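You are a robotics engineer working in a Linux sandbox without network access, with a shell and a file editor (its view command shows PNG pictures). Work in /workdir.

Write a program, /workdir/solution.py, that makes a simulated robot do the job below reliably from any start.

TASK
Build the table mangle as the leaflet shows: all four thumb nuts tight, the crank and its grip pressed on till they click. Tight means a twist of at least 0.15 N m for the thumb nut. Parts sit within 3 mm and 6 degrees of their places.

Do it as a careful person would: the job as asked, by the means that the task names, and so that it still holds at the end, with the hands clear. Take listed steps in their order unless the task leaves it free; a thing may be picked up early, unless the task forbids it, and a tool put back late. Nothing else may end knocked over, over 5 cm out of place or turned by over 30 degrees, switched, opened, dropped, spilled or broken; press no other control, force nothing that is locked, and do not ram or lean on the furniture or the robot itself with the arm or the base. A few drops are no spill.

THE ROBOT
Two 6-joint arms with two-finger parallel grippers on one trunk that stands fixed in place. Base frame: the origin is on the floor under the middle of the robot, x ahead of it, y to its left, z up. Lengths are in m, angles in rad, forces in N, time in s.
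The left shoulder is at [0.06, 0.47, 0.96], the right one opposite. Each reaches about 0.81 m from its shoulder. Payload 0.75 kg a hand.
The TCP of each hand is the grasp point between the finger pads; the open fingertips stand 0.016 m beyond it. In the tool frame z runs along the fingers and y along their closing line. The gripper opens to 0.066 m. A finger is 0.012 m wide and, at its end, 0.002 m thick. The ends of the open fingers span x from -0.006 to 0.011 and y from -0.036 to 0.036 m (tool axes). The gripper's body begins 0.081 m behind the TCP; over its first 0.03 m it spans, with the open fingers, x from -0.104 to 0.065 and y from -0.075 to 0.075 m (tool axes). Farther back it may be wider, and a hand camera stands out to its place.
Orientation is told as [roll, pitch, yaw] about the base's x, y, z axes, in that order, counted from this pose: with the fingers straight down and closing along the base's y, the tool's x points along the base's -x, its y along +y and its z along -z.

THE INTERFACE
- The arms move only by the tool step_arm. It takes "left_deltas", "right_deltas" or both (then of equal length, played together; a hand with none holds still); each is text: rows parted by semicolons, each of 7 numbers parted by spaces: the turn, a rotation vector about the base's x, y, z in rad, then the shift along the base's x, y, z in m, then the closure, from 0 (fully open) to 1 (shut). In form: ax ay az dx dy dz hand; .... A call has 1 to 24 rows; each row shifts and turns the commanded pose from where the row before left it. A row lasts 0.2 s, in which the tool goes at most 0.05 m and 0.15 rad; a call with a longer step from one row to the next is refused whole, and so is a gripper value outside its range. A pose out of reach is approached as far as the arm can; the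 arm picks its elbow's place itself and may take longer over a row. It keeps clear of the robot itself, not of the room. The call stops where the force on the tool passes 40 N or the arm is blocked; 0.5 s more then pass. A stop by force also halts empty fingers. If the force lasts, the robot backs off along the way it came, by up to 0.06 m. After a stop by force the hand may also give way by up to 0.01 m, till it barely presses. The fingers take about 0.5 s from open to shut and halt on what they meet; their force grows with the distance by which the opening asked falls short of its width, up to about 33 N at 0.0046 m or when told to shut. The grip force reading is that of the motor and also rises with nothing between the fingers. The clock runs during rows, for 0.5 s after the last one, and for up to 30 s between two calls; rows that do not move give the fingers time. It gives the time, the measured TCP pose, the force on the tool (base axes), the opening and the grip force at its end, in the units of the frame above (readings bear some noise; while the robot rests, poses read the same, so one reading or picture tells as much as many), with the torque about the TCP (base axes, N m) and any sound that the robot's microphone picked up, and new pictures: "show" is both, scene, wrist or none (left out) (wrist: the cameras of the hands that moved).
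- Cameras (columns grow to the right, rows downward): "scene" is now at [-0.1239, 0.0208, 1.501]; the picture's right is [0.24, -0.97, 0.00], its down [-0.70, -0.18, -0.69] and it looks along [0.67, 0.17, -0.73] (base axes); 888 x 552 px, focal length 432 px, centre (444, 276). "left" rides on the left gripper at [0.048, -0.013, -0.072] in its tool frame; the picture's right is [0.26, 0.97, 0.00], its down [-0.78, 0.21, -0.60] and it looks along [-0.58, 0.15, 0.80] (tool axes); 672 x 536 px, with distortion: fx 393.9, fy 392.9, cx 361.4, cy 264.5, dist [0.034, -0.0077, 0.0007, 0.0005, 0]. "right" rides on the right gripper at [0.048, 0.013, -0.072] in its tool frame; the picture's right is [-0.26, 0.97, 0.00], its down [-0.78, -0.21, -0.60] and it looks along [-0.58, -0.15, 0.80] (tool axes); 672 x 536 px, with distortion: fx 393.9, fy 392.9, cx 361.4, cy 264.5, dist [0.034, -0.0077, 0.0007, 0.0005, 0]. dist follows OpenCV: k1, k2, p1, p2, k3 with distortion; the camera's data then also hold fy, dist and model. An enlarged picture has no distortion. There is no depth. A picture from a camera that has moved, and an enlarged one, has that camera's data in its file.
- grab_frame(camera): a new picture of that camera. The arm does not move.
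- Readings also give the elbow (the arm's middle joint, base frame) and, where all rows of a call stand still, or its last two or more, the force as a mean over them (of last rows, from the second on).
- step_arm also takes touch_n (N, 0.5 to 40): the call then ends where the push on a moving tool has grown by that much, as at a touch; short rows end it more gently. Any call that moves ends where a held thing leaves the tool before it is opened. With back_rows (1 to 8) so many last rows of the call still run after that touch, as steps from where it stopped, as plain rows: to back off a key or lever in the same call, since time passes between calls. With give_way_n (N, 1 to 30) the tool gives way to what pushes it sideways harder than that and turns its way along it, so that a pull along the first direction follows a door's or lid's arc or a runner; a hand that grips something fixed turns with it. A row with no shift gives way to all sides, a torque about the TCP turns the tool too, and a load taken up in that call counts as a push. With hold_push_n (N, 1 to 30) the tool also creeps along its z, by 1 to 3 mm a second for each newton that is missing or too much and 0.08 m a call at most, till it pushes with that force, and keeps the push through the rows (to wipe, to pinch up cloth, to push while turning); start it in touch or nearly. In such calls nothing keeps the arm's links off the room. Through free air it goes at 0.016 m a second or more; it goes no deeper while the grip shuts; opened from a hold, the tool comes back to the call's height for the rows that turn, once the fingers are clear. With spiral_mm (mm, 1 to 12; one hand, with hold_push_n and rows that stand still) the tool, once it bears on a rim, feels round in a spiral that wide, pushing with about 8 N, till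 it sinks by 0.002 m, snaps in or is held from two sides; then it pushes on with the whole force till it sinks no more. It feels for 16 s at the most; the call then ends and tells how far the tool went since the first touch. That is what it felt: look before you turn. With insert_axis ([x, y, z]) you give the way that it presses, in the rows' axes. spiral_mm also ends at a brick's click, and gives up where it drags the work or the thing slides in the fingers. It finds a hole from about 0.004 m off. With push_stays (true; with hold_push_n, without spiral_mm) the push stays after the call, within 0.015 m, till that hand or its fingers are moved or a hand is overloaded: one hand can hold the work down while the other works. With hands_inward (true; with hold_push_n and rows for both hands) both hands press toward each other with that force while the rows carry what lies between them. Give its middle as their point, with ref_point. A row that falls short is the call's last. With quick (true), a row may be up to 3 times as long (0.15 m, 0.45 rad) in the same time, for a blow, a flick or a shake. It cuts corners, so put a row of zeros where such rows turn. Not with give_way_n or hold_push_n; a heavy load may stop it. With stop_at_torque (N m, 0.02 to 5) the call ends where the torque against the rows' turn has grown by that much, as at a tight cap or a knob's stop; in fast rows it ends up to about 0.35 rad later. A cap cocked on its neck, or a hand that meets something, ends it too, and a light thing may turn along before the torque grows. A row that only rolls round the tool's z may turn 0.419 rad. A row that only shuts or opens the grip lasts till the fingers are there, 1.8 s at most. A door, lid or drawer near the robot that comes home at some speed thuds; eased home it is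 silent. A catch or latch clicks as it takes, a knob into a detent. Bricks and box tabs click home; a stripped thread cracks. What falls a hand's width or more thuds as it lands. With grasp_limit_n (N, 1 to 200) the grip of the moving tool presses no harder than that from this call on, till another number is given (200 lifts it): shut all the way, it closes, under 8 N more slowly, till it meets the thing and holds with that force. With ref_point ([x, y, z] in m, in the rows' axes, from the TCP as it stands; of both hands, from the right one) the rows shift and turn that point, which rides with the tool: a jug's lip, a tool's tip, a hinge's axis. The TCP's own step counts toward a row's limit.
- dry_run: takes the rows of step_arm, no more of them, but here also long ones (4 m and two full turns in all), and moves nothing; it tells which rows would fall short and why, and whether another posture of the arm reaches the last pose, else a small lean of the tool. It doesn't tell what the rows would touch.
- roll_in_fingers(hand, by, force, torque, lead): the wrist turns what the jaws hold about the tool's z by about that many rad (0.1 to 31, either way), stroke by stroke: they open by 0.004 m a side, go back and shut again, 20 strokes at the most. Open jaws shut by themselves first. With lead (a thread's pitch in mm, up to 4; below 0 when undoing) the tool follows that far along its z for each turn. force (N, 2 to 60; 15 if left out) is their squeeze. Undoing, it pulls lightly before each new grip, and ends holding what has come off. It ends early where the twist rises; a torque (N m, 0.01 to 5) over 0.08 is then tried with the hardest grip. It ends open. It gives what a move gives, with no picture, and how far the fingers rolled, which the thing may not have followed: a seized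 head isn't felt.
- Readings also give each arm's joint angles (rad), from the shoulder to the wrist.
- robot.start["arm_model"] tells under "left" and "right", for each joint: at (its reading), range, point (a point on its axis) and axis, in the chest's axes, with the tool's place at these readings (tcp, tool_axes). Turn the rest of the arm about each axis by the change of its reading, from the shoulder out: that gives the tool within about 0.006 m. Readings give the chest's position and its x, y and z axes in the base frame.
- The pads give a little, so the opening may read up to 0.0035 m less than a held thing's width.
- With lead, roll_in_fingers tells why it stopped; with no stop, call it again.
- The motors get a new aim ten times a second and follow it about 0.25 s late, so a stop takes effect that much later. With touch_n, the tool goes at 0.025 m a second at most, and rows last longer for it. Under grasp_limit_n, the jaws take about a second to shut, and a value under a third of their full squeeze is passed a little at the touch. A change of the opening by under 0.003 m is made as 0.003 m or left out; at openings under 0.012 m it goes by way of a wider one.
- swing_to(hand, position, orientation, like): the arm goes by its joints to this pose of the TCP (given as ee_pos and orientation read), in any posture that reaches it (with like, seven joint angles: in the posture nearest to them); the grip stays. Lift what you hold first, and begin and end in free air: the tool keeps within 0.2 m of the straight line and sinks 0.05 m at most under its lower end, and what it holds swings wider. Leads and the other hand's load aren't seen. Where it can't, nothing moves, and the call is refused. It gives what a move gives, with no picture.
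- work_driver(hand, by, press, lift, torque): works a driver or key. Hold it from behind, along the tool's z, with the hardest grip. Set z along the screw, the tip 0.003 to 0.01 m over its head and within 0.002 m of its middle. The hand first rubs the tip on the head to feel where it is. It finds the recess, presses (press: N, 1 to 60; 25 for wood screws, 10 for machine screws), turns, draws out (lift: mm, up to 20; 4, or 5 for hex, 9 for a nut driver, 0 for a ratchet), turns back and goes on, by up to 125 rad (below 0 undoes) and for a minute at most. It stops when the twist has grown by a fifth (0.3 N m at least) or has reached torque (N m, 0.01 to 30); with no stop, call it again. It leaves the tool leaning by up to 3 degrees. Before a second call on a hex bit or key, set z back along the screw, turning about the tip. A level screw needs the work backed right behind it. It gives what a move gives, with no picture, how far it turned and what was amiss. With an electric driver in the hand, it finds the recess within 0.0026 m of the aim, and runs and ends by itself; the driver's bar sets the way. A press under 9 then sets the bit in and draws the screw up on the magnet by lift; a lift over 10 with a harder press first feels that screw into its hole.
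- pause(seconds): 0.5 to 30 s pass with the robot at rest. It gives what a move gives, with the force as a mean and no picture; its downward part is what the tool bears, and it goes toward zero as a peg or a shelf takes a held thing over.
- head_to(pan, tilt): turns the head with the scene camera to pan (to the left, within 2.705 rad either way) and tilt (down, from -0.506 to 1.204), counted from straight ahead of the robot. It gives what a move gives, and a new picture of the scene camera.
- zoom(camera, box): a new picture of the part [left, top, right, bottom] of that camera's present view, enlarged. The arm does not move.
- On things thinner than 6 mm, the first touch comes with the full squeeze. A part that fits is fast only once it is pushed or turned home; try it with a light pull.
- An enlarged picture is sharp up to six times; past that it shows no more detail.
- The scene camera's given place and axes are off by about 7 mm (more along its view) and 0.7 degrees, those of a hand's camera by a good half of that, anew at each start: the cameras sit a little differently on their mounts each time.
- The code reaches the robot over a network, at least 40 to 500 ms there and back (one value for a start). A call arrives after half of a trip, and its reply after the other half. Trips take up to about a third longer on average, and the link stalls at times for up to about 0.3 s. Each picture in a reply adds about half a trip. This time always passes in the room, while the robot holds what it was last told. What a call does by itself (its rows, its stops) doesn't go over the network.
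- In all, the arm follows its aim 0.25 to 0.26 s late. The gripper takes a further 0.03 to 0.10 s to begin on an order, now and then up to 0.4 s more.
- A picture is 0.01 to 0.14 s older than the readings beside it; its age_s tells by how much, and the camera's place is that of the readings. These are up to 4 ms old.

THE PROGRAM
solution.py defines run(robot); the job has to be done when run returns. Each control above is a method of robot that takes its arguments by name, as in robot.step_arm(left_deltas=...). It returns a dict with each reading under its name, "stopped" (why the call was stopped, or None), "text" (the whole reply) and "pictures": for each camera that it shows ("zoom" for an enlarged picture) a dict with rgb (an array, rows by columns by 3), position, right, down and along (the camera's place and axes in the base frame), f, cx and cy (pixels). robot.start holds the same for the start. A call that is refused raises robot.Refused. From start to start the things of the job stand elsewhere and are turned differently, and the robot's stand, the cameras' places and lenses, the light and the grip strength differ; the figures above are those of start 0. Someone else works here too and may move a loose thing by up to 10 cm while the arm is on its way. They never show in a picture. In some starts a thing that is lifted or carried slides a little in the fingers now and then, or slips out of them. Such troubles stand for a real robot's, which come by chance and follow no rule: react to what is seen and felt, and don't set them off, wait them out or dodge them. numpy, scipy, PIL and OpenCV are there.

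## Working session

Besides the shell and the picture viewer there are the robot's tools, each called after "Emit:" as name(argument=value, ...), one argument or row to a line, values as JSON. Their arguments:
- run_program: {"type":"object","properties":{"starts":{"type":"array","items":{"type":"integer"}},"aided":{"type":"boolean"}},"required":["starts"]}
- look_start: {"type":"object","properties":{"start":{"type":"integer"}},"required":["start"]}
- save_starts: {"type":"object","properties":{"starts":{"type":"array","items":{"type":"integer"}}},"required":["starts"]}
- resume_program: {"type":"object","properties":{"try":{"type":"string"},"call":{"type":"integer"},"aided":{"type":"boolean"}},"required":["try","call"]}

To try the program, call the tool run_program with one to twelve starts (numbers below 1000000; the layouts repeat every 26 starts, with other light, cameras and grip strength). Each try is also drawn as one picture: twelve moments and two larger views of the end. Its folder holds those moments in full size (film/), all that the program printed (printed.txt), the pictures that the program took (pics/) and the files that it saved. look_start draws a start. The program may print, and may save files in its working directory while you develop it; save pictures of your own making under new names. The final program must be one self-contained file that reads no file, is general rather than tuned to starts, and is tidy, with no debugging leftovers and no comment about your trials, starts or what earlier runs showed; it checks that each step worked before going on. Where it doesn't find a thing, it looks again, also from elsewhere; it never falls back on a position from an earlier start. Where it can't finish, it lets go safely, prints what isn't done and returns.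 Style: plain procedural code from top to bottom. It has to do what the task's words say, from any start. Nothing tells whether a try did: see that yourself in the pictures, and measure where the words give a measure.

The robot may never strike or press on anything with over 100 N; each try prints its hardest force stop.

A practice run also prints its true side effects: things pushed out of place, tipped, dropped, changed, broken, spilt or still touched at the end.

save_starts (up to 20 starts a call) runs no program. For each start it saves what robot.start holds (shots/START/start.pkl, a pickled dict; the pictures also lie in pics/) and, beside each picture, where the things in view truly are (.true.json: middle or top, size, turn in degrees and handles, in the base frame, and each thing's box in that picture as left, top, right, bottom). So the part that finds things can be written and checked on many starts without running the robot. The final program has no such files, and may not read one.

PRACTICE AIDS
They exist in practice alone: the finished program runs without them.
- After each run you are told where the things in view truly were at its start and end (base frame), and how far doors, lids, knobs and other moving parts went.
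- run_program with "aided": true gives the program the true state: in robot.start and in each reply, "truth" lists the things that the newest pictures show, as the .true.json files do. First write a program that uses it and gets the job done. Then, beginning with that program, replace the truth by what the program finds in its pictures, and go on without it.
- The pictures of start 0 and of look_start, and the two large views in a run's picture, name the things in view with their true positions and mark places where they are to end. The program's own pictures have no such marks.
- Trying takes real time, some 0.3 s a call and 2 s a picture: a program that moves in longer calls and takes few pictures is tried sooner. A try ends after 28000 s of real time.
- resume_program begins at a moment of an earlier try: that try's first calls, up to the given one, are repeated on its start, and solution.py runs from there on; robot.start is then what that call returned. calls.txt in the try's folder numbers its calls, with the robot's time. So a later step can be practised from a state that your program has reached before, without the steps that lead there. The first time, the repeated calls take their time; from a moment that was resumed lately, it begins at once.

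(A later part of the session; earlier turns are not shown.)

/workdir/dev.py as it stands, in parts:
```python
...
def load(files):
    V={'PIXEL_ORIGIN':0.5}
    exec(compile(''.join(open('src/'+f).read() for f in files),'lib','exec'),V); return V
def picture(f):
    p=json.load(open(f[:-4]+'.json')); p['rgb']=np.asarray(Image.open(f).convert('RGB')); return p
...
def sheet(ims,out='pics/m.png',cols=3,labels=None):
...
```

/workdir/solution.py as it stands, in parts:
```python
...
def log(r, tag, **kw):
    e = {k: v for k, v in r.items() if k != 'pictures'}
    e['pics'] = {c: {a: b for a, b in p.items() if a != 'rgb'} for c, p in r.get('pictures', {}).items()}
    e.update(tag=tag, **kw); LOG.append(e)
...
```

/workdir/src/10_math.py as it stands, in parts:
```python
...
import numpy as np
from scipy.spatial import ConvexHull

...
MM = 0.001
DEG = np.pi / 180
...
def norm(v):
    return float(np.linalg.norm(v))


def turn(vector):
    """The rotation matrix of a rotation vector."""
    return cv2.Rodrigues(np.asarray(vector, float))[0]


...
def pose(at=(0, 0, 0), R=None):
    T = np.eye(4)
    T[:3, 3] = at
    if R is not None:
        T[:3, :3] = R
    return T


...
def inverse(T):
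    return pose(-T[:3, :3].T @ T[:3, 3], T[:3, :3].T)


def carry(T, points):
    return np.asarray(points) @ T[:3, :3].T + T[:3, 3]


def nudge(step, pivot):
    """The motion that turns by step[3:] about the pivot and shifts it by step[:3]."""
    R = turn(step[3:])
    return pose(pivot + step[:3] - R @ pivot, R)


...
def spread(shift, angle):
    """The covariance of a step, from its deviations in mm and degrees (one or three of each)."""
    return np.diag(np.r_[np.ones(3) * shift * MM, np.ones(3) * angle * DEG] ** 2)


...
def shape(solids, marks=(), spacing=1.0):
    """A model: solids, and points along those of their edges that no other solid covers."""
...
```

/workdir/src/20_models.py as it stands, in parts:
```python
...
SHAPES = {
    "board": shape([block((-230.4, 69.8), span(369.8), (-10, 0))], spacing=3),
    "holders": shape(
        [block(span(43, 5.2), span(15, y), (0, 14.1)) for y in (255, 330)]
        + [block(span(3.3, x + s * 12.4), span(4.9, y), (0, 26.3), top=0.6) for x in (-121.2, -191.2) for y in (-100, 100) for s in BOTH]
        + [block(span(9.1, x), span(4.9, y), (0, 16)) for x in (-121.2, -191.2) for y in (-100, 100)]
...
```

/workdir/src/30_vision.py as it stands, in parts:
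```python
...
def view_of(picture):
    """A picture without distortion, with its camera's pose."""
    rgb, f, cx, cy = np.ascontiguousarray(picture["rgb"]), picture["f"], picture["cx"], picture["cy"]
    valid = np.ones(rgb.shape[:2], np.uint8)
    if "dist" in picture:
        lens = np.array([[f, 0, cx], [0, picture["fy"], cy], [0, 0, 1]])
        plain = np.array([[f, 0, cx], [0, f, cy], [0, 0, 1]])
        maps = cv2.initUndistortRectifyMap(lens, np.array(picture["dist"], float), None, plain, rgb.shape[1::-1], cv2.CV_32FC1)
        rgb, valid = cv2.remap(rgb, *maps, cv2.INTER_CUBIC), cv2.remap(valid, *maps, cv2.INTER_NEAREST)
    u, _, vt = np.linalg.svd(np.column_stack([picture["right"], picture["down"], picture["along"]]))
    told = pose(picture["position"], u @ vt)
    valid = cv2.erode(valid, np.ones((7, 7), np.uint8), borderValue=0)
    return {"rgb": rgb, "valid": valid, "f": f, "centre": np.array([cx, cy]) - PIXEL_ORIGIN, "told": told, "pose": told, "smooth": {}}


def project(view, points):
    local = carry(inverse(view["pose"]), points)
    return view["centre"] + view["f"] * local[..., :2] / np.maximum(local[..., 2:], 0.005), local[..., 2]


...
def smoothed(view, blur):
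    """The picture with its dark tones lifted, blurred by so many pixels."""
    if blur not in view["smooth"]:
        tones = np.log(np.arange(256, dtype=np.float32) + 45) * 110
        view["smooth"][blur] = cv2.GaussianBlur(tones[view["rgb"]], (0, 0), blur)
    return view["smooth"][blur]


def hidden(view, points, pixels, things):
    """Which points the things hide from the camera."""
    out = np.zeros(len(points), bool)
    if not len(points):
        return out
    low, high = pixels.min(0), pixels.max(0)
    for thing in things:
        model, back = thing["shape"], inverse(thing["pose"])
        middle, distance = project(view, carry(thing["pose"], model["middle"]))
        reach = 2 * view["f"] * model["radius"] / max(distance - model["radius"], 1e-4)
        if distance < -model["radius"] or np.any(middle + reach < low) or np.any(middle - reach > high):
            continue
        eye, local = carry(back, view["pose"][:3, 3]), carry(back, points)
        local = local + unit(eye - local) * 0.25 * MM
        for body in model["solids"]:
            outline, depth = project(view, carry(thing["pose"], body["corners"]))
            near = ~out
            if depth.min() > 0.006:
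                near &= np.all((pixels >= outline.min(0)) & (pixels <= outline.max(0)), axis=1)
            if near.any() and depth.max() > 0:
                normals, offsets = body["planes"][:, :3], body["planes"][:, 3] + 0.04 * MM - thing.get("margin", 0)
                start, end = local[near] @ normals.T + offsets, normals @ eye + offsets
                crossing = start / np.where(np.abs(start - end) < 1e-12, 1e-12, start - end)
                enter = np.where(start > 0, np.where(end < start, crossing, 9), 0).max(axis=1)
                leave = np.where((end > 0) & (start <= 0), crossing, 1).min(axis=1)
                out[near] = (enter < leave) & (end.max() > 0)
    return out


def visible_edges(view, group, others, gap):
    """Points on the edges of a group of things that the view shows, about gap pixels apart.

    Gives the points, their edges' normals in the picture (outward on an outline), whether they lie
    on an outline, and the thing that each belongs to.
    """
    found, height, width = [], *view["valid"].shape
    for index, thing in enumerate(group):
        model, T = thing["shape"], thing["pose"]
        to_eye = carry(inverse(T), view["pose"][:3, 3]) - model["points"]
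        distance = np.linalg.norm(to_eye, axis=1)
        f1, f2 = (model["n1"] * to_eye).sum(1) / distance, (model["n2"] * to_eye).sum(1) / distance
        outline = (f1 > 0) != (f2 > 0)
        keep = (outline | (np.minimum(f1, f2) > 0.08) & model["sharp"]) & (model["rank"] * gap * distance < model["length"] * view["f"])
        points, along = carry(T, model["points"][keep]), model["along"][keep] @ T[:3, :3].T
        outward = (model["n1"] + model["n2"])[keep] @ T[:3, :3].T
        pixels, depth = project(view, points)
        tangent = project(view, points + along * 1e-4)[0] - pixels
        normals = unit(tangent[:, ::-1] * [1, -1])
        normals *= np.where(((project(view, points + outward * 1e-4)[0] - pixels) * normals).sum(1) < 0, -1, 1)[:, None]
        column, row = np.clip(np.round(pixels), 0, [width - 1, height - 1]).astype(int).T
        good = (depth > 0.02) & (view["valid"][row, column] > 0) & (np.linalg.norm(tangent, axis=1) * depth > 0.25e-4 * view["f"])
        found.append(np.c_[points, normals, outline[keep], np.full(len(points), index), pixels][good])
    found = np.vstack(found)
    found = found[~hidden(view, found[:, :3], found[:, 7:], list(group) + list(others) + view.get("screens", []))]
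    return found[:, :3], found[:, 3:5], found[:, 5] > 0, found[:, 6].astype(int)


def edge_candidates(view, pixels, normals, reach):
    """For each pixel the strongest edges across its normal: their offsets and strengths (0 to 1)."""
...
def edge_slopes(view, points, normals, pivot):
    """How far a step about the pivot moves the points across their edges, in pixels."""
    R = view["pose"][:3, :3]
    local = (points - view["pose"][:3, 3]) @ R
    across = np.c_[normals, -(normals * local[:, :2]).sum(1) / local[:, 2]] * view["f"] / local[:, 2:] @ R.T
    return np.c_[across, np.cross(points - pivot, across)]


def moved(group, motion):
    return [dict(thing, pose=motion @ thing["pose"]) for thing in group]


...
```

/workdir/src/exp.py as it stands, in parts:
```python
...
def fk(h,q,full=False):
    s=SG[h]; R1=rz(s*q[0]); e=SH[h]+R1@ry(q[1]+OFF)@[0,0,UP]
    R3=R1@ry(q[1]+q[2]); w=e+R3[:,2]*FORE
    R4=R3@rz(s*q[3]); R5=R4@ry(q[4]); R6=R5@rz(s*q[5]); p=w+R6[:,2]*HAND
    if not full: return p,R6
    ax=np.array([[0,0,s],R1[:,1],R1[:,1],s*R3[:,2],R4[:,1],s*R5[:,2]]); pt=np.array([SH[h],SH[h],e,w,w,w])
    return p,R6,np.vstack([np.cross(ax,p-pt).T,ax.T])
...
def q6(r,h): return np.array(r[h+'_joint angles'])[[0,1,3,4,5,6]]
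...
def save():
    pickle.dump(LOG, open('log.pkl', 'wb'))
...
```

View /workdir/pics/m.png

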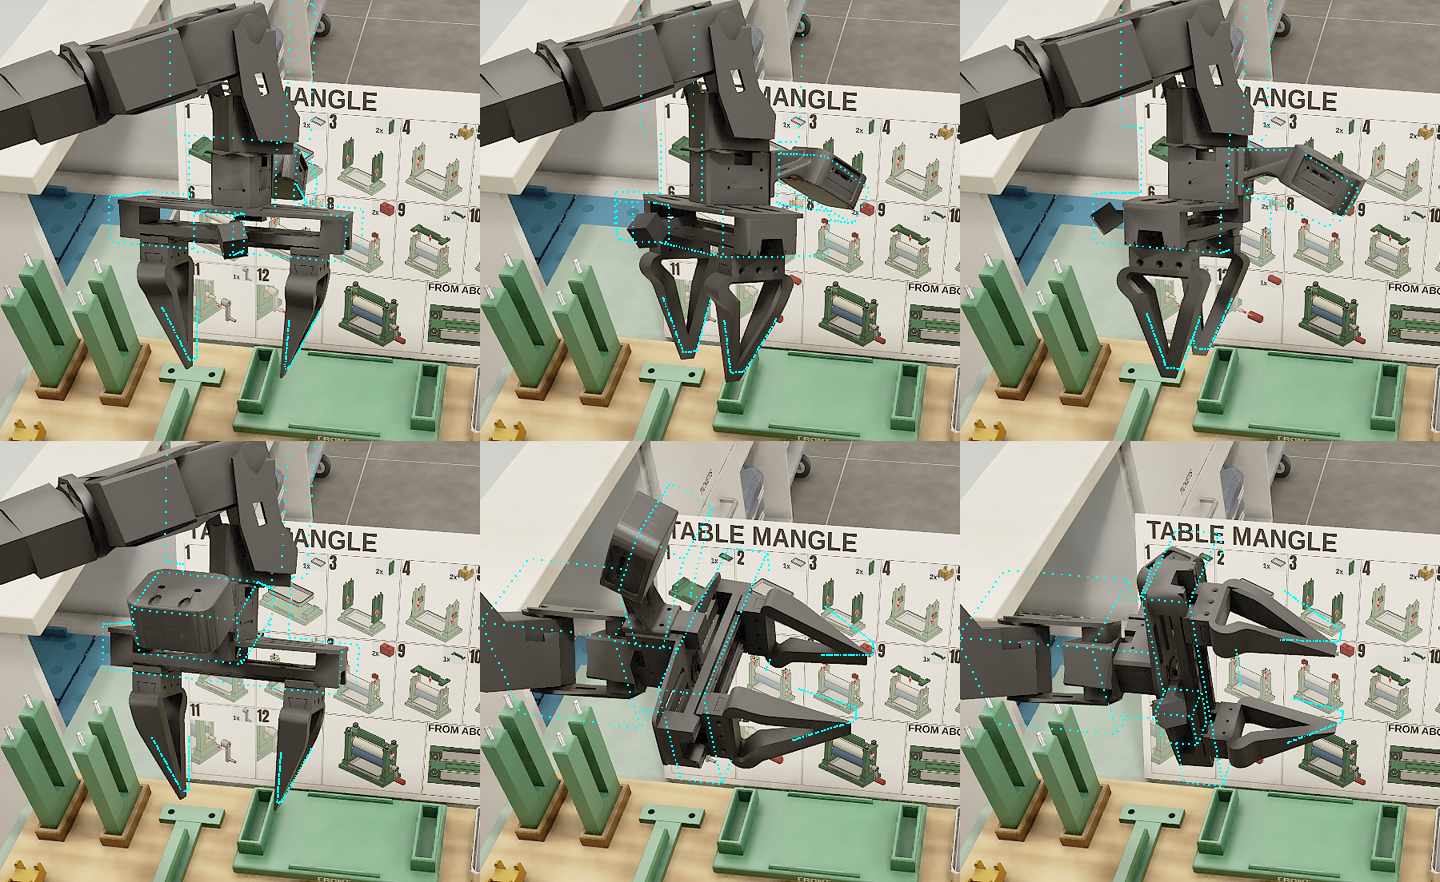

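View /workdir/pics/m2.png

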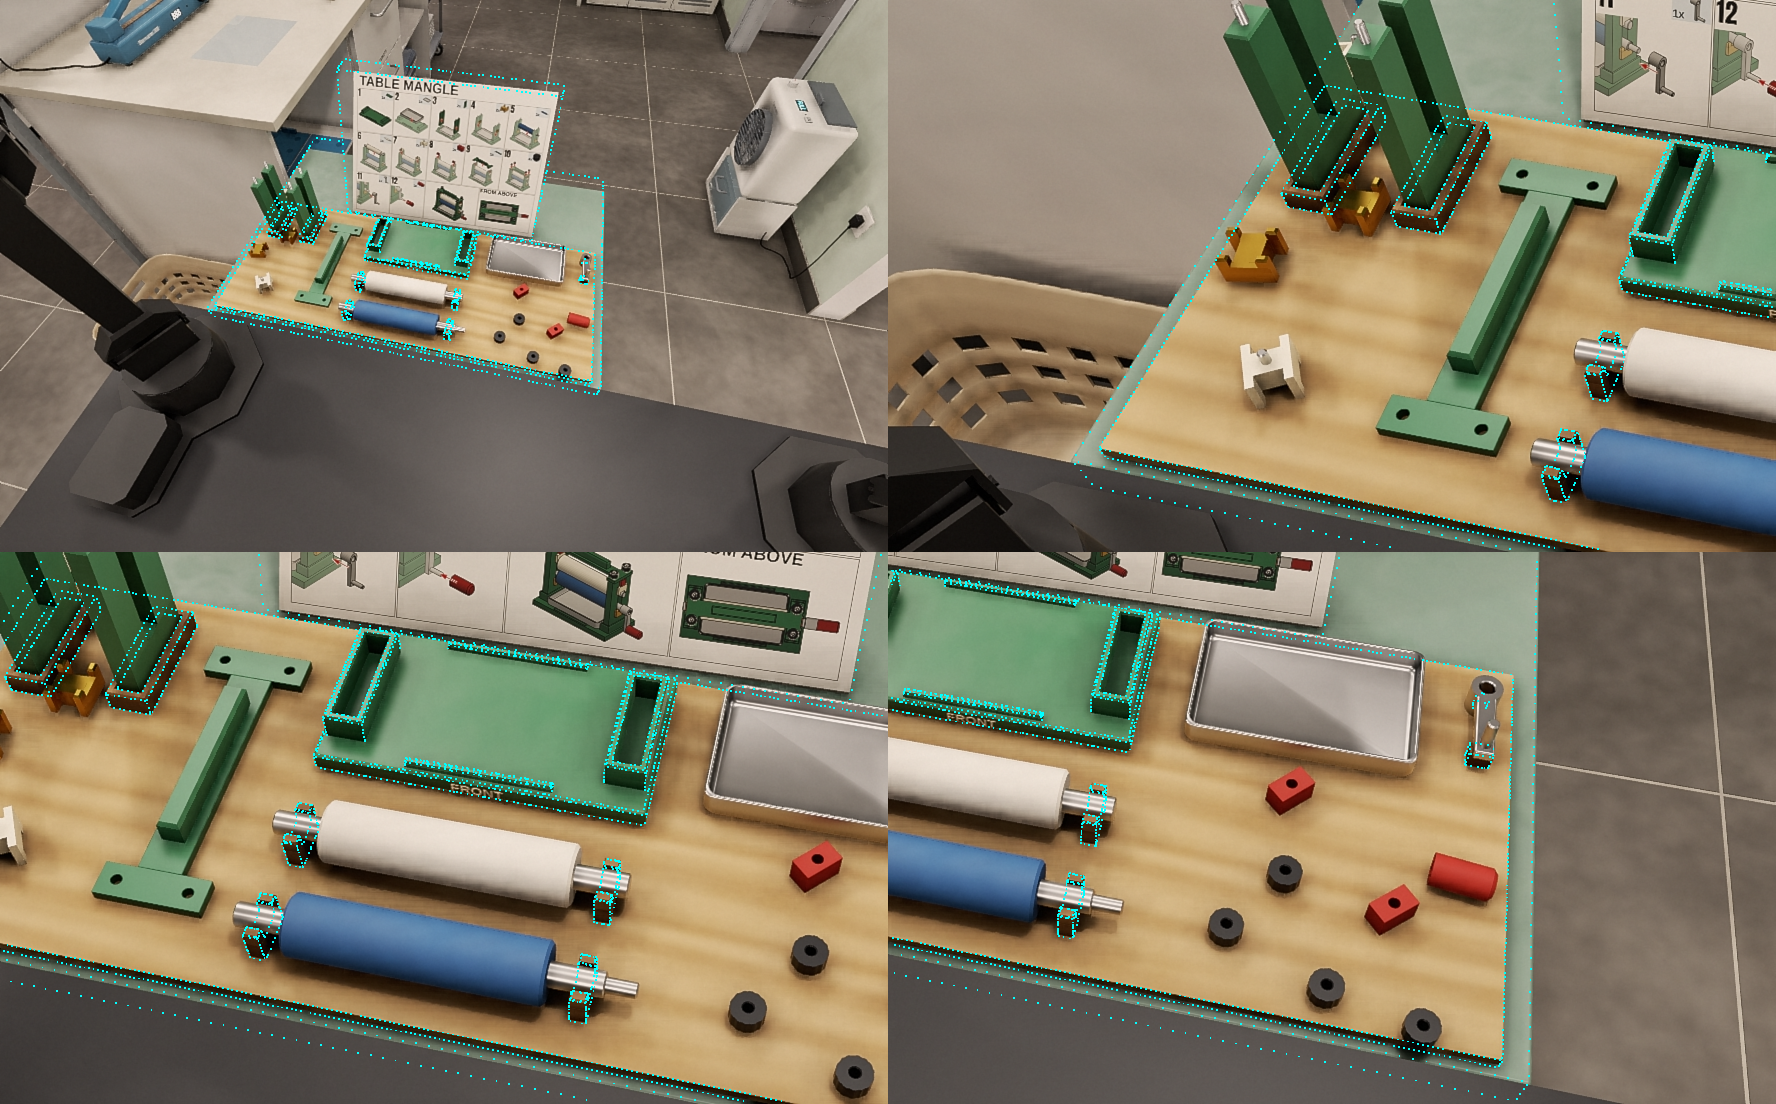

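```bash
cd /workdir; tail -42 runs/010_start1/solution.py; cat > an7.py <<'E'
from dev import *
sys.path.insert(0,'src'); from kin0 import *
L=pickle.load(open('runs/010_start1/log.pkl','rb'))
print(len(L),L[5].keys()); print(L[5]['text'])
E
python an7.py
```

```text
    if zoom:
        w,hh=336/zoom,268/zoom
        r=A.robot.zoom(camera=A.h,box=[int(361-w),int(264-hh),int(361+w),int(264+hh)]); log(r,'zoom '+tag)
def both(A,B,qa,qb,tag):
    out={}
    for arm,qs in ((A,qa),(B,qb)):
        rows=[]
        for q in qs:
            p,R=fk(arm.h,q); rows.append("%.7f %.7f %.7f %.7f %.7f %.7f %.4f"%(*Rot.from_matrix(R@arm.R.T).as_rotvec(),*(p-arm.p),arm.g)); arm.p,arm.R=p,R
        out[arm.h+'_deltas']=";".join(rows)
    r=A.robot.step_arm(**out,**({'quick':True} if tag=='dither' else {})); log(r,tag,qs={'left':np.array(qa),'right':np.array(qb)}); return r
def run(robot):
    try: run2(robot)
    finally: save()
def run2(robot):
    L, Rr = Arm(robot,'left'), Arm(robot,'right'); rng=np.random.default_rng(1)
    log(robot.start,'start')
    for pl,ol,pr,orr in (((0.3,0.4,0.98),ori(-20),(0.3,-0.3,0.98),ori(20)),((0.46,0.1,1.02),ori(-40,25,-40),(0.46,-0.14,1.02),ori(-30,25,0)),((0.45,0.3,1.0),ori(60),(0.45,-0.3,1.05),ori(90,50,40))):
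        q0=[ik('left',np.array(pl),ol),ik('right',np.array(pr),orr)]
        goq(L,q0[0],tag='go'); goq(Rr,q0[1],tag='go')
        q=[a.copy() for a in q0]
        for k in range(10):
            n=[a+np.where(rng.random(6)<.5,1,-1)*rng.uniform(0,.035,6) if k%2 else a+np.where(b>a,-1,1)*rng.uniform(.03,.04,6) for a,b in zip(q0,q)]
            both(L,Rr,*[[b+(a-b)*t for t in (.34,.67,1)] for a,b in zip(n,q)],'step'); q=n
            if k%3==0: both(L,Rr,*[[a]*3 for a in q],'still')
        amp=np.array([.02,.03,.025,.035,.025,.035])
        for k in range(3):
            n=[a+rng.normal(size=6)*.005 for a in q0]
            both(L,Rr,*[[(a+b)/2]+[a+amp*s*(-1)**(i+k) for i,s in enumerate(np.linspace(1,0,11)) for _ in (0,1)] for a,b in zip(n,q)],'dither'); q=n
        for s in (1,-1,1):
            for k in range(7):
                n=[a+s*.007 for a in q]; both(L,Rr,*[[a] for a in n],'ramp'); q=n
    goq(Rr, ik('right',np.array([0.3,-0.5,1.1]),ori()))
    c=robot.start['pictures']['scene']; P=np.array([.3,.2,1.1]); a=P-np.array(c['position']); a/=np.linalg.norm(a)
    if robot.start['pictures']['scene']['f']>0 :
      for nm,R in (('a',ori(0,35,0)),('b',ori(90,35,180)),('c',ori(0,35,180)),('d',ori(180,35,180)),('e',ori(-90,35,180)),('f',ori(0,90,-90)),('g',ori(90,90,-90)),('h',ori(-90,90,-90))):
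        q=ik('left',P+R[:,2]*.08,R)
        if q is None: print('skip',nm); continue
        goq(L,q,tag=nm)
        d=P-c['position']; u=c['cx']+c['f']*(d@c['right'])/(d@c['along']); v=c['cy']+c['f']*(d@c['down'])/(d@c['along']); w=c['f']*.23/np.linalg.norm(d)
        log(robot.zoom(camera='scene',box=[int(u-w),int(max(0,v-w*.62)),int(u+w),int(v+w*.62)]),'z'+nm)
    save()
124 dict_keys(['stopped', 'text', 'time', 'left_ee_pos', 'left_orientation', 'left_contact_force', 'left_wrist_torque', 'left_grip_width', 'left_gripper_force', 'left_joint angles', 'left_elbow', 'right_ee_pos', 'right_orientation', 'right_contact_force', 'right_wrist_torque', 'right_grip_width', 'right_gripper_force', 'right_joint angles', 'right_elbow', "left joints allow a turn about the tool's z of", "right joints allow a turn about the tool's z of", 'chest position', 'chest axes', 'head pan, tilt', 'pics', 'tag', 'qs'])
time: 15.8
left_ee_pos: [0.2865, 0.4, 0.9781]
left_orientation: [-0.031, 0.054, -0.319]
left_contact_force: [9.2, -3.3, 1.2]
left_wrist_torque: [0.03, 0.47, 0.06]
left_grip_width: 0.066
left_gripper_force: 0.1
left_joint angles: [0.276, -0.326, 0.0, 2.185, 0.03, 1.337, -0.052]
left_elbow: [0.022, 0.4811, 1.2629]
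right_ee_pos: [0.2984, -0.3022, 0.9819]
right_orientation: [0.021, 0.031, 0.358]
right_contact_force: [1.5, 1.9, -6.5]
right_wrist_torque: [-0.15, 0.25, -0.03]
right_grip_width: 0.066
right_gripper_force: 0.0
right_joint angles: [0.593, -0.168, 0.0, 2.023, 0.028, 1.314, 0.229]
right_elbow: [0.067, -0.465, 1.266]
left joints allow a turn about the tool's z of: [2.967, -2.967]
right joints allow a turn about the tool's z of: [2.793, -3.142]
chest position: [-0.0002, -0.0, 0.9604]
chest axes: [[1.0, 0.0, 0.0], [0.0, 1.0, 0.0], [0.0, 0.0, 1.0]]
head pan, tilt: [0.124, 0.908]
```

```bash
cd /workdir; cat > an7.py <<'E'
from dev import *
sys.path.insert(0,'src'); from kin0 import *
L=pickle.load(open('runs/010_start1/log.pkl','rb'))
W,H=260,200; im=Image.new('RGB',(6*W,2*H),'white'); d=ImageDraw.Draw(im)
for hi,h in enumerate(('left','right')):
    E=[];T=[];G=[];g=-1;last=None
    for e in L:
        if e['tag']=='go' and last!='go': g+=1
        last=e['tag']
        if 'qs' not in e: continue
        q=q6(e,h); J=fk(h,q,True)[2]; T.append(-J.T@np.r_[e[h+'_contact_force'],e[h+'_wrist_torque']]); E.append(e['qs'][h][-1]-q); G.append(g)
    E,T,G=np.array(E),np.array(T),np.array(G)
    for j in range(6):
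        A=np.c_[E[:,j],np.eye(3)[G]]; c=np.linalg.lstsq(A,T[:,j],rcond=None)[0]; r=T[:,j]-A@c
        print(h,j,'K %.1f'%c[0],'off',c[1:],'res Nm %.3f'%r.std(),'res mrad %.1f'%(1000*r.std()/abs(c[0])),'T rng',np.percentile(T[:,j],[5,95]))
        sx=np.abs(E[:,j]).max(); sy=np.abs(T[:,j]).max()
        d.text((j*W+2,hi*H),f'{j} e{sx*1000:.0f} T{sy:.2f}',fill='black'); d.line((j*W,hi*H+H/2,j*W+W,hi*H+H/2),fill='gray'); d.line((j*W+W/2,hi*H,j*W+W/2,hi*H+H),fill='gray')
        for a,b,k in zip(E[:,j],T[:,j],G):
            x,y=j*W+W/2+a/sx*W*.45,hi*H+H/2-b/sy*H*.45; d.ellipse((x-2,y-2,x+2,y+2),fill=('red','green','blue')[k])
im.save('pics/m.png')
E
python an7.py; grep -o '"range": [^]]*]' -h shots/0/*.json | head -0; python -c "
import pickle;s=pickle.load(open('shots/0/start.pkl','rb'));print([j['range'] for j in s['arm_model']['left']['joints']] if 'joints' in s['arm_model']['left'] else s['arm_model']['left'])"
```

```text
left 0 K 60.5 off [-1.2  -0.47  0.17] res Nm 0.254 res mrad 4.2 T rng [-0.43  0.53]
left 1 K 92.9 off [-0.92  0.72 -0.19] res Nm 1.368 res mrad 14.7 T rng [-3.26  2.33]
left 2 K 282.6 off [-3.58 -0.87 -0.53] res Nm 2.132 res mrad 7.5 T rng [-4.71  4.48]
left 3 K 26.7 off [ 0.53  0.71 -0.17] res Nm 0.187 res mrad 7.0 T rng [-0.31  0.37]
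left 4 K 64.2 off [1.84 1.13 0.53] res Nm 1.547 res mrad 24.1 T rng [-2.74  2.94]
left 5 K 5.7 off [-0.12 -0.09  0.03] res Nm 0.048 res mrad 8.4 T rng [-0.08  0.09]
right 0 K 55.8 off [ 0.07  0.48 -0.39] res Nm 0.544 res mrad 9.8 T rng [-1.08  1.01]
right 1 K 93.0 off [-0.6   0.76  0.89] res Nm 1.183 res mrad 12.7 T rng [-3.15  2.16]
right 2 K 236.5 off [ 0.03  0.35 -2.64] res Nm 1.967 res mrad 8.3 T rng [-3.98  4.08]
right 3 K 13.9 off [ 0.04 -0.22  0.19] res Nm 0.352 res mrad 25.3 T rng [-0.62  0.55]
right 4 K 67.3 off [0.49 0.14 2.42] res Nm 1.369 res mrad 20.3 T rng [-2.32  2.72]
right 5 K 4.7 off [ 0.    0.03 -0.06] res Nm 0.051 res mrad 10.9 T rng [-0.08  0.1 ]
{'at': [1.05331, 0.27995, 0.00017, 1.15349, 0.00105, 1.72055, 1.05069], 'range': [[-3.05433, 3.05433], [-1.81514, 1.22173], [0.0, 0.0], [0.03491, 3.10669], [-3.05433, 3.05433], [-1.8326, 2.19911], [-3.05433, 3.05433]], 'point': [[0.06, 0.47, -0.048], [0.06, 0.47, 0.0], [0.06, 0.47, 0.0], [0.1293, 0.3482, 0.2719], [0.2273, 0.1761, 0.2993], [0.2763, 0.09, 0.313], [0.2756, 0.091, 0.2082]], 'axis': [[0.0, 0.0, -1.0], [0.8691, 0.4946, 0.0], [0.0, 0.0, 0.0], [0.8691, 0.4946, 0.0], [-0.49, 0.8609, -0.137], [0.8692, 0.4945, -0.0011], [0.007, -0.0102, 0.9999]], 'slides': [False, False, False, False, False, False, False], 'tcp': [0.275, 0.092, 0.1132], 'tool_axes': [[-1.0, 0.0021, 0.0063], [0.0021, 0.9999, 0.0102], [-0.0062, 0.0102, -0.9999]]}grep: shots/0/*.json: No such file or directory
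```

View /workdir/pics/m.png

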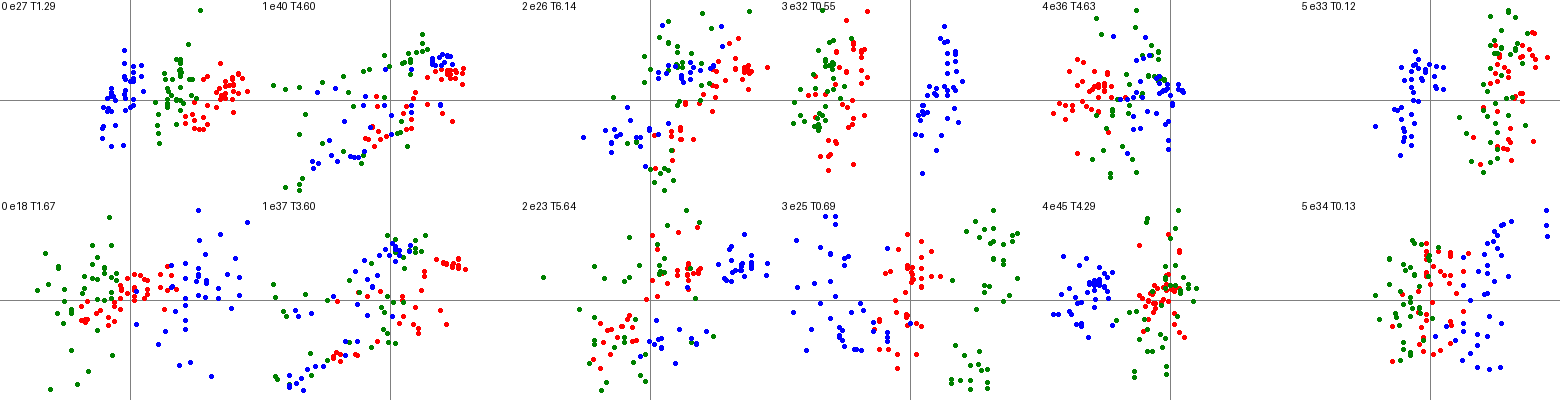

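```bash
cd /workdir; cat > w3.py <<'E'
from dev import *
ims=[];lab=[]
for s,n in ((0,'012'),(3,'012'),(5,'012'),(7,'012'),(8,'012'),(14,'012'),(18,'012'),(20,'012'),(23,'012'),(5,'010'),(7,'010'),(15,'010')):
    d=glob.glob(f'runs/00[78]_start{s}')[0]; F=sorted(glob.glob(d+'/pics/*zoom.png')); f=F[2 if n=='012' else 0]
    ims.append(Image.open(f).resize((560,348),Image.LANCZOS)); lab.append(s)
sheet(ims,labels=lab,cols=3)
E
python w3.py
```

```text
(no output)
```

View /workdir/pics/m.png

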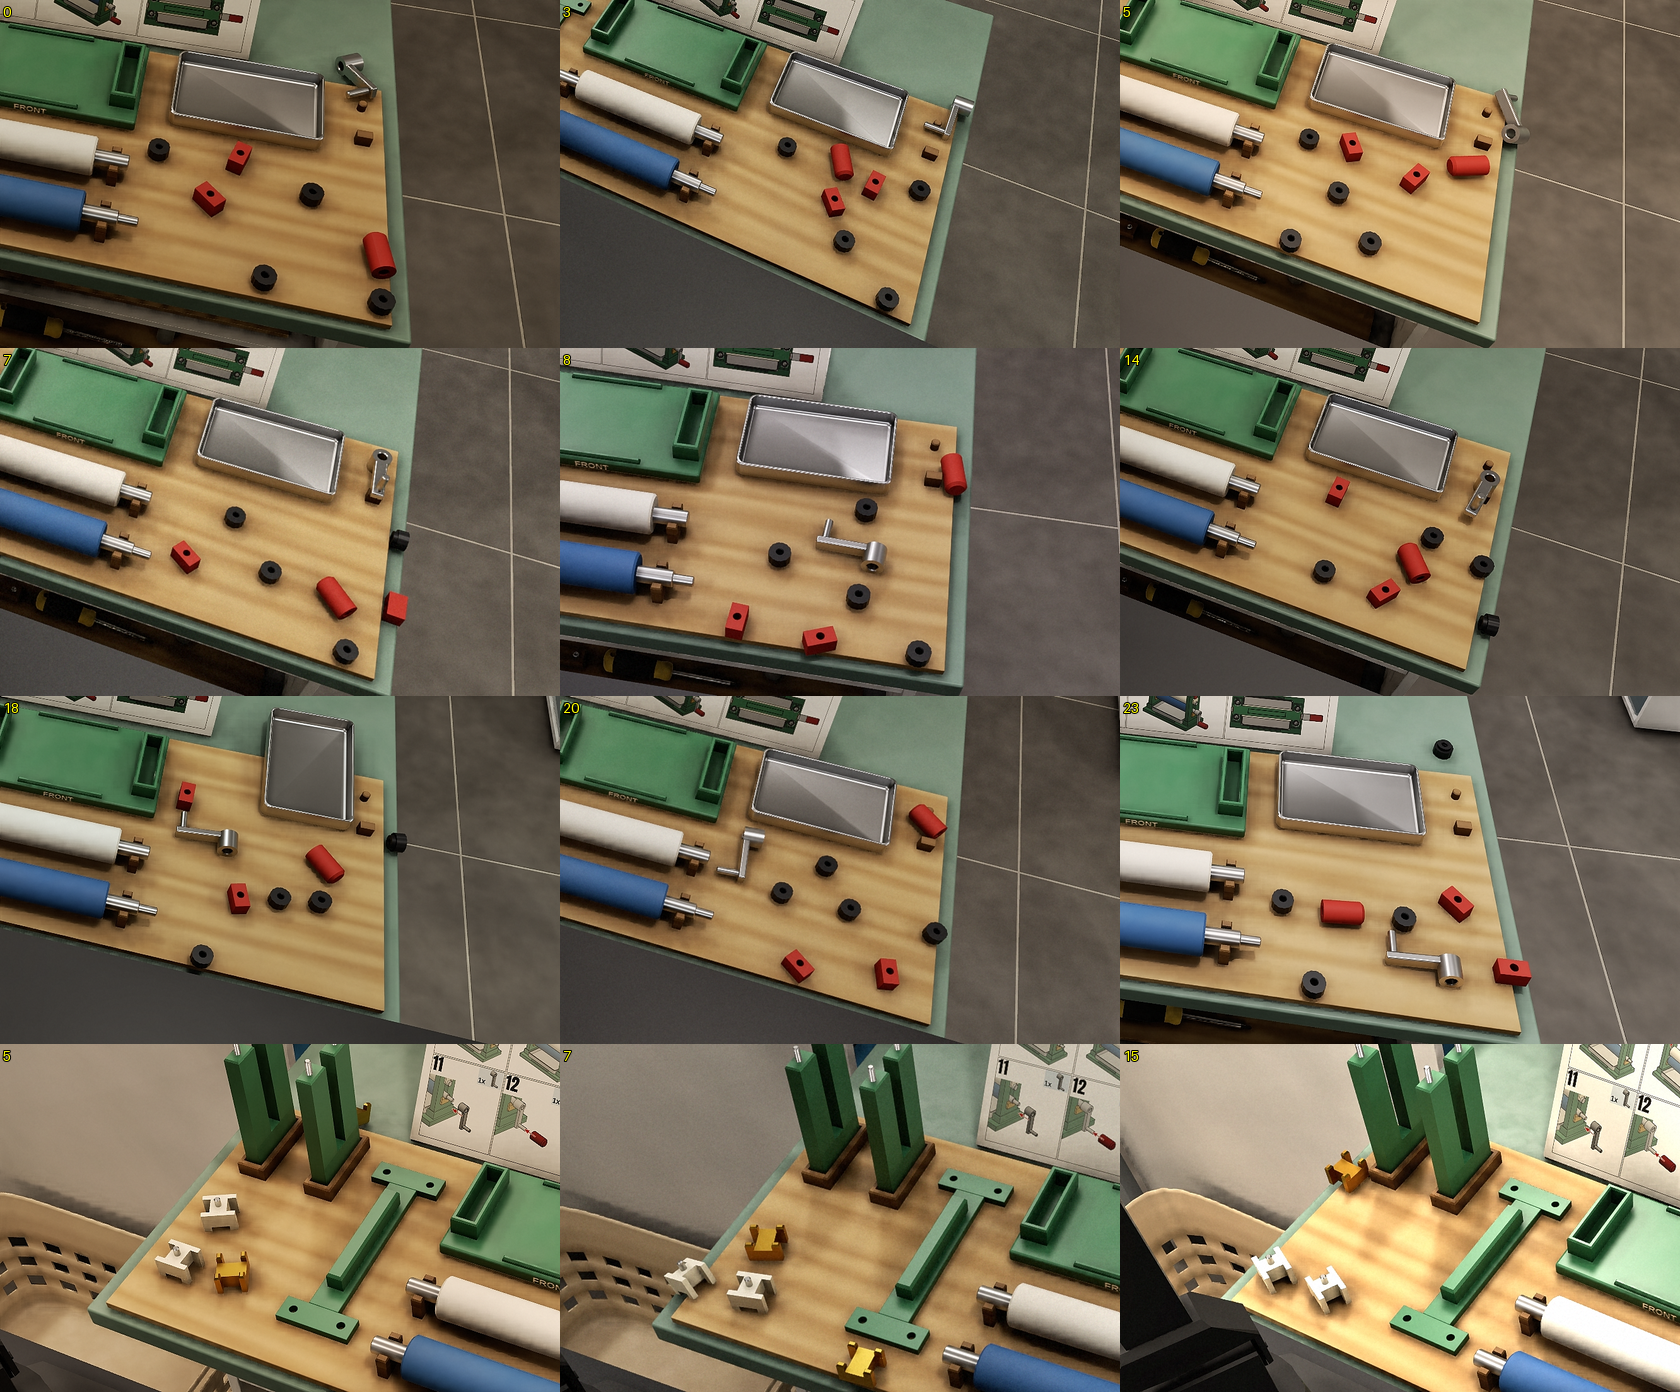

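```bash
cd /workdir; python - <<'E'
s=open('src/30_vision.py').read()
i=s.index('def moved(group, motion):')
s=s[:i]+'''def middle_of(thing):
    return carry(thing["pose"], thing["shape"]["middle"])


def in_view(view, thing):
    local, radius = carry(inverse(view["pose"]), middle_of(thing)), thing["shape"]["radius"]
    low, high = -view["centre"] / view["f"], (view["valid"].shape[::-1] - view["centre"]) / view["f"]
    return bool(np.all(local[:2] - low * local[2] > -radius * np.hypot(1, low)) and np.all(high * local[2] - local[:2] > -radius * np.hypot(1, high)))


def match(views, things, others=(), rig=None, reaches=(10, 4), steps=None, gap=5.0):
    """Moves things till their edges lie on those in the pictures, each as far as its "cov" allows.

    The rig, a hand or the head, may move as well and takes along the views and things that ride on
    it. steps[0] is the rig's step about its pivot and steps[1:] are those of the things about their
    middles. Each thing gets a score, the share of its edge points that found an edge.
    """
    rig = rig or {"pivot": np.zeros(3)}
    steps = np.zeros((len(things) + 1, 6)) if steps is None else steps.copy()
    pivots = [rig["pivot"]] + [middle_of(thing) for thing in things]
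    free = [k for k, item in enumerate([rig] + things) if "cov" in item]
    weight = block_diag(*[np.linalg.inv(([rig] + things)[k]["cov"]) for k in free])
    riding = np.array([thing.get("rides", False) for thing in things], int)
    seen, hits, owners = 0 * weight, np.zeros(0), np.zeros(0, int)
    for reach in tuple(reaches) + (None,):
        lift = nudge(steps[0], pivots[0])
        here = [ridden(dict(thing, pose=nudge(step, pivot) @ thing["pose"]), lift) for thing, step, pivot in zip(things, steps[1:], pivots[1:])]
        shifted = [ridden(view, lift) for view in views]
        if reach is None:
            break
        data = []
        for view in shifted:
            points, normals, _, owner = visible_edges(view, here, [ridden(thing, lift) for thing in others], gap if reach < 8 else 1.5 * gap)
            if len(points):
                slopes = np.zeros((len(points), len(steps), 6))
                slopes[:, 0] = edge_slopes(view, points, normals, pivots[0] + steps[0, :3]) * (riding[owner] - view.get("rides", 0))[:, None]
                slopes[np.arange(len(points)), owner + 1] = edge_slopes(view, points, normals, np.array([middle_of(t) for t in here])[owner])
                data.append((slopes[:, free].reshape(len(points), -1), owner, *edge_candidates(view, project(view, points)[0], normals, reach)))
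        if not data:
            continue
        slopes, owners, offsets, strengths = (np.concatenate(part) for part in zip(*data))
        step = np.zeros(len(weight))
        for width in np.geomspace(reach / 2, max(0.7, reach / 7), 7):
            share = strengths * np.exp(-0.5 * ((offsets - (slopes @ step)[:, None]) / width) ** 2)
            total = share.sum(1) + 1e-9
            trust = total / (total + 0.2) * np.minimum(total, 1) / (2 * width) ** 2
            seen = slopes.T @ (slopes * trust[:, None])
            step = np.linalg.solve(seen + weight, slopes.T @ (trust * (share * offsets).sum(1) / total) - weight @ steps[free].ravel())
        steps[free] += step.reshape(-1, 6)
        hits = (strengths * np.exp(-0.5 * (offsets - (slopes @ step)[:, None]) ** 2)).max(axis=1)
    covs = np.linalg.inv(seen + weight)
    covs = {k: covs[6 * n:6 * n + 6, 6 * n:6 * n + 6] for n, k in enumerate(free)}
    counts = np.bincount(owners, minlength=len(things))
    scores = np.bincount(owners, hits, len(things)) / np.maximum(counts, 1)
    return {"steps": steps, "things": here, "views": shifted, "covs": covs, "scores": scores, "counts": counts, "lift": lift,
            "score": hits.sum() / (len(hits) + 5), "strain": float(steps[free].ravel() @ weight @ steps[free].ravel())}


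def ridden(item, lift):
    return dict(item, pose=lift @ item["pose"]) if item.get("rides") else item


def edge_fields(view, scale):
    """How strongly, and in which direction, each pixel of the shrunken picture lies on an edge."""
    if ("fields", scale) not in view["smooth"]:
        image = smoothed(view, 0.7 if scale == 1 else 0.6 * scale)[::scale, ::scale]
        gx, gy = cv2.Sobel(image, -1, 1, 0) / 8, cv2.Sobel(image, -1, 0, 1) / 8
        xx, xy, yy = (gx * gx).sum(2), (gx * gy).sum(2), (gy * gy).sum(2)
        power = np.sqrt(xx + yy) + 1e-6
        view["smooth"]["fields", scale] = [cv2.GaussianBlur(a / power / (power + 6), (0, 0), 1.0) for a in (xx - yy, 2 * xy)]
    return view["smooth"]["fields", scale]


def best_shifts(view, group, others, reach, count):
    """The shifts in the picture, of up to reach pixels, at which the group's edges meet most edges."""
    scale = max(1, int(round(reach / 20)))
    points, normals, _, _ = visible_edges(view, group, others, 3.0 * scale)
    if len(points) < 8:
        return []
    half = int(reach / scale) + 1
    fields = [np.pad(field, (half, half + 1)) for field in edge_fields(view, scale)]
    total = np.zeros((2 * half + 1,) * 2, np.float32)
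    for (u, v), (nx, ny) in zip(np.round(project(view, points)[0] / scale).astype(int), normals):
        window = np.s_[v:v + 2 * half + 1, u:u + 2 * half + 1]
        total += (nx * nx - ny * ny) * fields[0][window] + 2 * nx * ny * fields[1][window]
    rows, columns = np.nonzero(total == cv2.dilate(total, np.ones((5, 5), np.uint8)))
    order = np.argsort(-total[rows, columns])[:count]
    return [(total[rows[k], columns[k]] / len(points), (np.array([columns[k], rows[k]]) - half) * scale) for k in order]


def search(view, things, others=(), rig=None, count=3):
    """Like match, from several starts. What may be far off is the rig or, with none, the one thing."""
    points = visible_edges(view, things, others, 8.0)[0]
    if len(points) < 4:
        return match([view], things, others, rig, (4,))
    cov, pivot, row, sign = (rig["cov"], rig["pivot"], 0, -1) if rig else (things[0]["cov"], middle_of(things[0]), 1, 1)
    slopes = np.stack([sign * edge_slopes(view, points, np.tile(axis, (len(points), 1)), pivot) for axis in np.eye(2)], axis=1)
    common = slopes.mean(0)
    gain = cov @ common.T @ np.linalg.inv(common @ cov @ common.T + np.eye(2))
    reach = min(3 * np.sqrt(np.linalg.eigvalsh(common @ cov @ common.T)[-1]), 160)
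    rest = np.linalg.cholesky(cov - gain @ common @ cov + 1e-12 * np.eye(6))
    _, sizes, modes = np.linalg.svd(slopes.reshape(-1, 6) @ rest / np.sqrt(len(points)), full_matrices=False)
    starts = []
    for share in (0, -1, 1, -2, 2)[:1 if sizes[0] < 3 else 3 if sizes[0] < 6 else 5] if reach > 6 else ():
        steps = np.zeros((len(things) + 1, 6))
        steps[row] = share * rest @ modes[0]
        bent = match([view], things, others, rig, (), steps)
        for value, shift in best_shifts(bent["views"][0], bent["things"], [ridden(t, bent["lift"]) for t in others], reach, count):
            start = steps.copy()
            start[row] += gain @ shift
            starts.append((value, start))
    starts.sort(key=lambda start: -start[0])
    starts = [start for value, start in starts[:count] if value > 0.75 * starts[0][0]] or [None]
    reaches = (int(np.clip(2.5 * sizes[0], 8, 30)), 8, 4)[int(sizes[0] < 4):]
    return max((match([view], things, others, rig, reaches, start) for start in starts), key=lambda fit: fit["score"] - 0.002 * fit["strain"])


def silhouette(view, things, scale=1):
    """The pixels that the things cover."""
    mask = np.zeros(view["valid"][::scale, ::scale].shape, np.uint8)
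    for thing in things:
        for body in thing["shape"]["solids"] if in_view(view, thing) else ():
            pixels, depth = project(view, carry(thing["pose"], body["corners"]))
            if depth.max() > 0.01:
                cv2.fillConvexPoly(mask, cv2.convexHull(np.round(pixels / scale * 8).astype(np.int32)), 1, shift=3)
    return mask
'''
s=s.replace('''    for index, thing in enumerate(group):
        model, T''','''    for index, thing in enumerate(group):
        if not in_view(view, thing):
            continue
        model, T''').replace("found, height, width = [], *view","found, height, width = [np.zeros((0, 9))], *view")
s=s.replace('''list(group) + list(others) + view.get("screens", []))''','''list(group) + list(others))''')
s=s.replace('''    for thing in things:
        model, back = thing["shape"], inverse(thing["pose"])
        middle, distance = project(view, carry(thing["pose"], model["middle"]))
        reach = 2 * view["f"] * model["radius"] / max(distance - model["radius"], 1e-4)
        if distance < -model["radius"] or np.any(middle + reach < low) or np.any(middle - reach > high):
            continue
''','''    for thing in things:
        model, back = thing["shape"], inverse(thing["pose"])
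        middle, distance = project(view, middle_of(thing))
        reach = 2 * view["f"] * model["radius"] / max(distance - model["radius"], 1e-4)
        if not in_view(view, thing) or np.any(middle + reach < low) or np.any(middle - reach > high):
            continue
''')
s=s.replace("- PIXEL_ORIGIN","- 0.5")
open('src/30_vision.py','w').write(s)
s=open('src/10_math.py').read().replace("from scipy.spatial import","from scipy.linalg import block_diag\nfrom scipy.spatial import")
open('src/10_math.py','w').write(s)
E
cat > w4.py <<'E'
from dev import *
import time
V=load(['10_math.py','20_models.py','30_vision.py']); globals().update({k:v for k,v in V.items() if k[0]!='_'})
DXY={0:(.15,0),1:(0,0),2:(0,.05),3:(0,.1),4:(.05,0),5:(.05,.05),6:(.05,.15),7:(.05,.05),8:(.05,.1),9:(0,0),10:(0,-.05),11:(0,.05),12:(.1,0),13:(.05,.05),14:(.05,.05),15:(0,.15),16:(.05,0),17:(0,0),18:(0,-.05),19:(.05,.1),20:(0,-.05),21:(0,.1),22:(.1,.1),23:(.05,-.05),24:(.15,-.05),25:(.05,.1)}
NM={'side frame':'frame','rubber buffer':'buffer'}
def truth(s):
    L=pickle.load(open(glob.glob(f'runs/00[78]_start{s}')[0]+'/log.pkl','rb')); B=np.array([.4576+DXY[s][0],.15+DXY[s][1],.75]); T={}
    for e in L:
        for t in e.get('truth',[]): T[t['name'],tuple(np.round(t['centre'],2))]=t
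    out=[]
    for t in T.values():
        n=NM.get(t['name'],t['name'])
        if n not in SHAPES: continue
        R=turn(Z*(t['yaw']+90)*DEG); out.append(dict(name=n,shape=SHAPES[n],tilt=t['tilt'],pose=pose(np.array(t['centre'])-B-R@SHAPES[n]['middle'],R)))
    return B,out
def survey(s):
    B,T=truth(s); d=glob.glob(f'runs/00[78]_start{s}')[0]; vs=[view_of(picture(f)) for f in sorted(glob.glob(d+'/pics/*zoom.png'))]
    for v in vs: v['pose']=pose(-B)@v['told']; v['rides']=True
    return B,T,vs
BENCH=[dict(name=n,shape=SHAPES[n],pose=np.eye(4)) for n in('board','holders','base')]
if __name__=='__main__':
  out={}
  for s in DXY:
    if s in (1,24): continue
    B,T,vs=survey(s); t=time.time(); big=[x for x in T if x['name'] in('frame','drive roller','top roller','top bar')]
    r=search(vs[1],BENCH+big,[],dict(pivot=vs[1]['pose'][:3,3],cov=spread(8,.8)))
    r=match(vs[:3],BENCH+big,[],dict(pivot=vs[1]['pose'][:3,3],cov=spread(8,.8)),(12,6,4),r['steps']); P=[v['pose'] for v in r['views']]; sc=['%.2f'%r['score'],'%.1fs'%(time.time()-t),'|']; t=time.time()
    for v in vs[3:]:
        r=search(v,BENCH+[x for x in T if x['tilt']==0],[],dict(pivot=carry(v['pose'],Z*.08),cov=spread(6,3))); P.append(r['views'][0]['pose']); sc.append('%.2f(%.1f,%.0f)'%(r['score'],norm(r['steps'][0,3:])/DEG,norm(r['steps'][0,:3])/MM))
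    print(s,*sc,'%.1fs'%(time.time()-t)); out[s]=P
  pickle.dump(out,open('reg.pkl','wb'))
E
python w4.py
```

```text
0 0.64 0.5s | 0.67(2.9,9) 0.68(2.9,8) 0.60(3.7,8) 0.61(3.6,7) 0.9s
2 0.59 0.5s | 0.71(2.1,8) 0.71(2.0,8) 0.55(4.5,6) 0.59(4.8,6) 0.8s
3 0.63 0.5s | 0.64(3.9,1) 0.65(3.9,2) 0.57(0.8,9) 0.65(1.0,7) 1.1s
4 0.64 0.5s | 0.67(5.4,13) 0.69(5.0,12) 0.58(3.4,7) 0.60(3.5,4) 1.0s
5 0.63 0.5s | 0.58(4.0,14) 0.61(4.0,14) 0.59(2.9,4) 0.64(3.2,3) 0.9s
6 0.59 0.5s | 0.66(2.2,8) 0.64(2.2,8) 0.56(2.3,11) 0.67(1.8,8) 1.0s
7 0.61 0.5s | 0.68(3.9,6) 0.67(3.6,5) 0.57(2.6,6) 0.64(2.5,7) 1.0s
8 0.61 0.5s | 0.70(2.5,4) 0.70(2.3,5) 0.59(3.2,7) 0.65(3.5,6) 1.0s
9 0.63 0.5s | 0.65(2.2,7) 0.65(2.3,7) 0.54(2.0,10) 0.67(2.3,11) 0.9s
10 0.60 0.5s | 0.65(3.0,6) 0.64(3.1,7) 0.23(8.7,12) 0.30(10.5,12) 0.9s
11 0.63 0.5s | 0.65(2.2,9) 0.67(2.2,9) 0.58(2.8,7) 0.65(2.8,7) 1.0s
12 0.65 0.5s | 0.75(1.5,3) 0.73(1.3,4) 0.62(3.1,9) 0.66(3.4,7) 0.8s
13 0.63 0.5s | 0.64(5.0,6) 0.66(5.1,5) 0.55(6.0,7) 0.68(6.2,7) 0.9s
14 0.62 0.5s | 0.54(4.5,4) 0.54(4.5,4) 0.58(2.1,9) 0.66(1.9,8) 1.0s
15 0.63 0.5s | 0.60(4.2,4) 0.58(4.3,3) 0.58(5.1,7) 0.61(4.6,6) 0.9s
16 0.65 0.4s | 0.61(2.4,7) 0.58(2.6,7) 0.62(5.5,3) 0.70(5.3,4) 0.8s
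17 0.59 0.5s | 0.71(3.7,8) 0.68(3.8,7) 0.58(5.2,13) 0.64(5.2,8) 0.9s
18 0.62 0.5s | 0.66(4.4,3) 0.66(4.4,3) 0.63(4.9,8) 0.75(4.9,9) 0.9s
19 0.64 0.5s | 0.69(2.1,9) 0.69(2.1,9) 0.53(3.9,7) 0.56(3.2,8) 1.0s
20 0.60 0.5s | 0.59(3.0,8) 0.62(3.1,7) 0.53(2.9,5) 0.60(2.7,6) 0.9s
21 0.62 0.5s | 0.72(3.6,5) 0.73(3.5,4) 0.55(3.3,6) 0.60(3.2,6) 0.9s
22 0.63 0.5s | 0.68(1.0,1) 0.67(1.0,1) 0.51(3.2,11) 0.56(2.3,9) 1.0s
23 0.66 0.5s | 0.60(5.2,5) 0.61(5.0,5) 0.60(2.9,12) 0.64(2.7,12) 0.9s
25 0.63 0.5s | 0.73(2.6,7) 0.72(2.4,6) 0.47(3.7,6) 0.67(3.8,7) 0.8s
```

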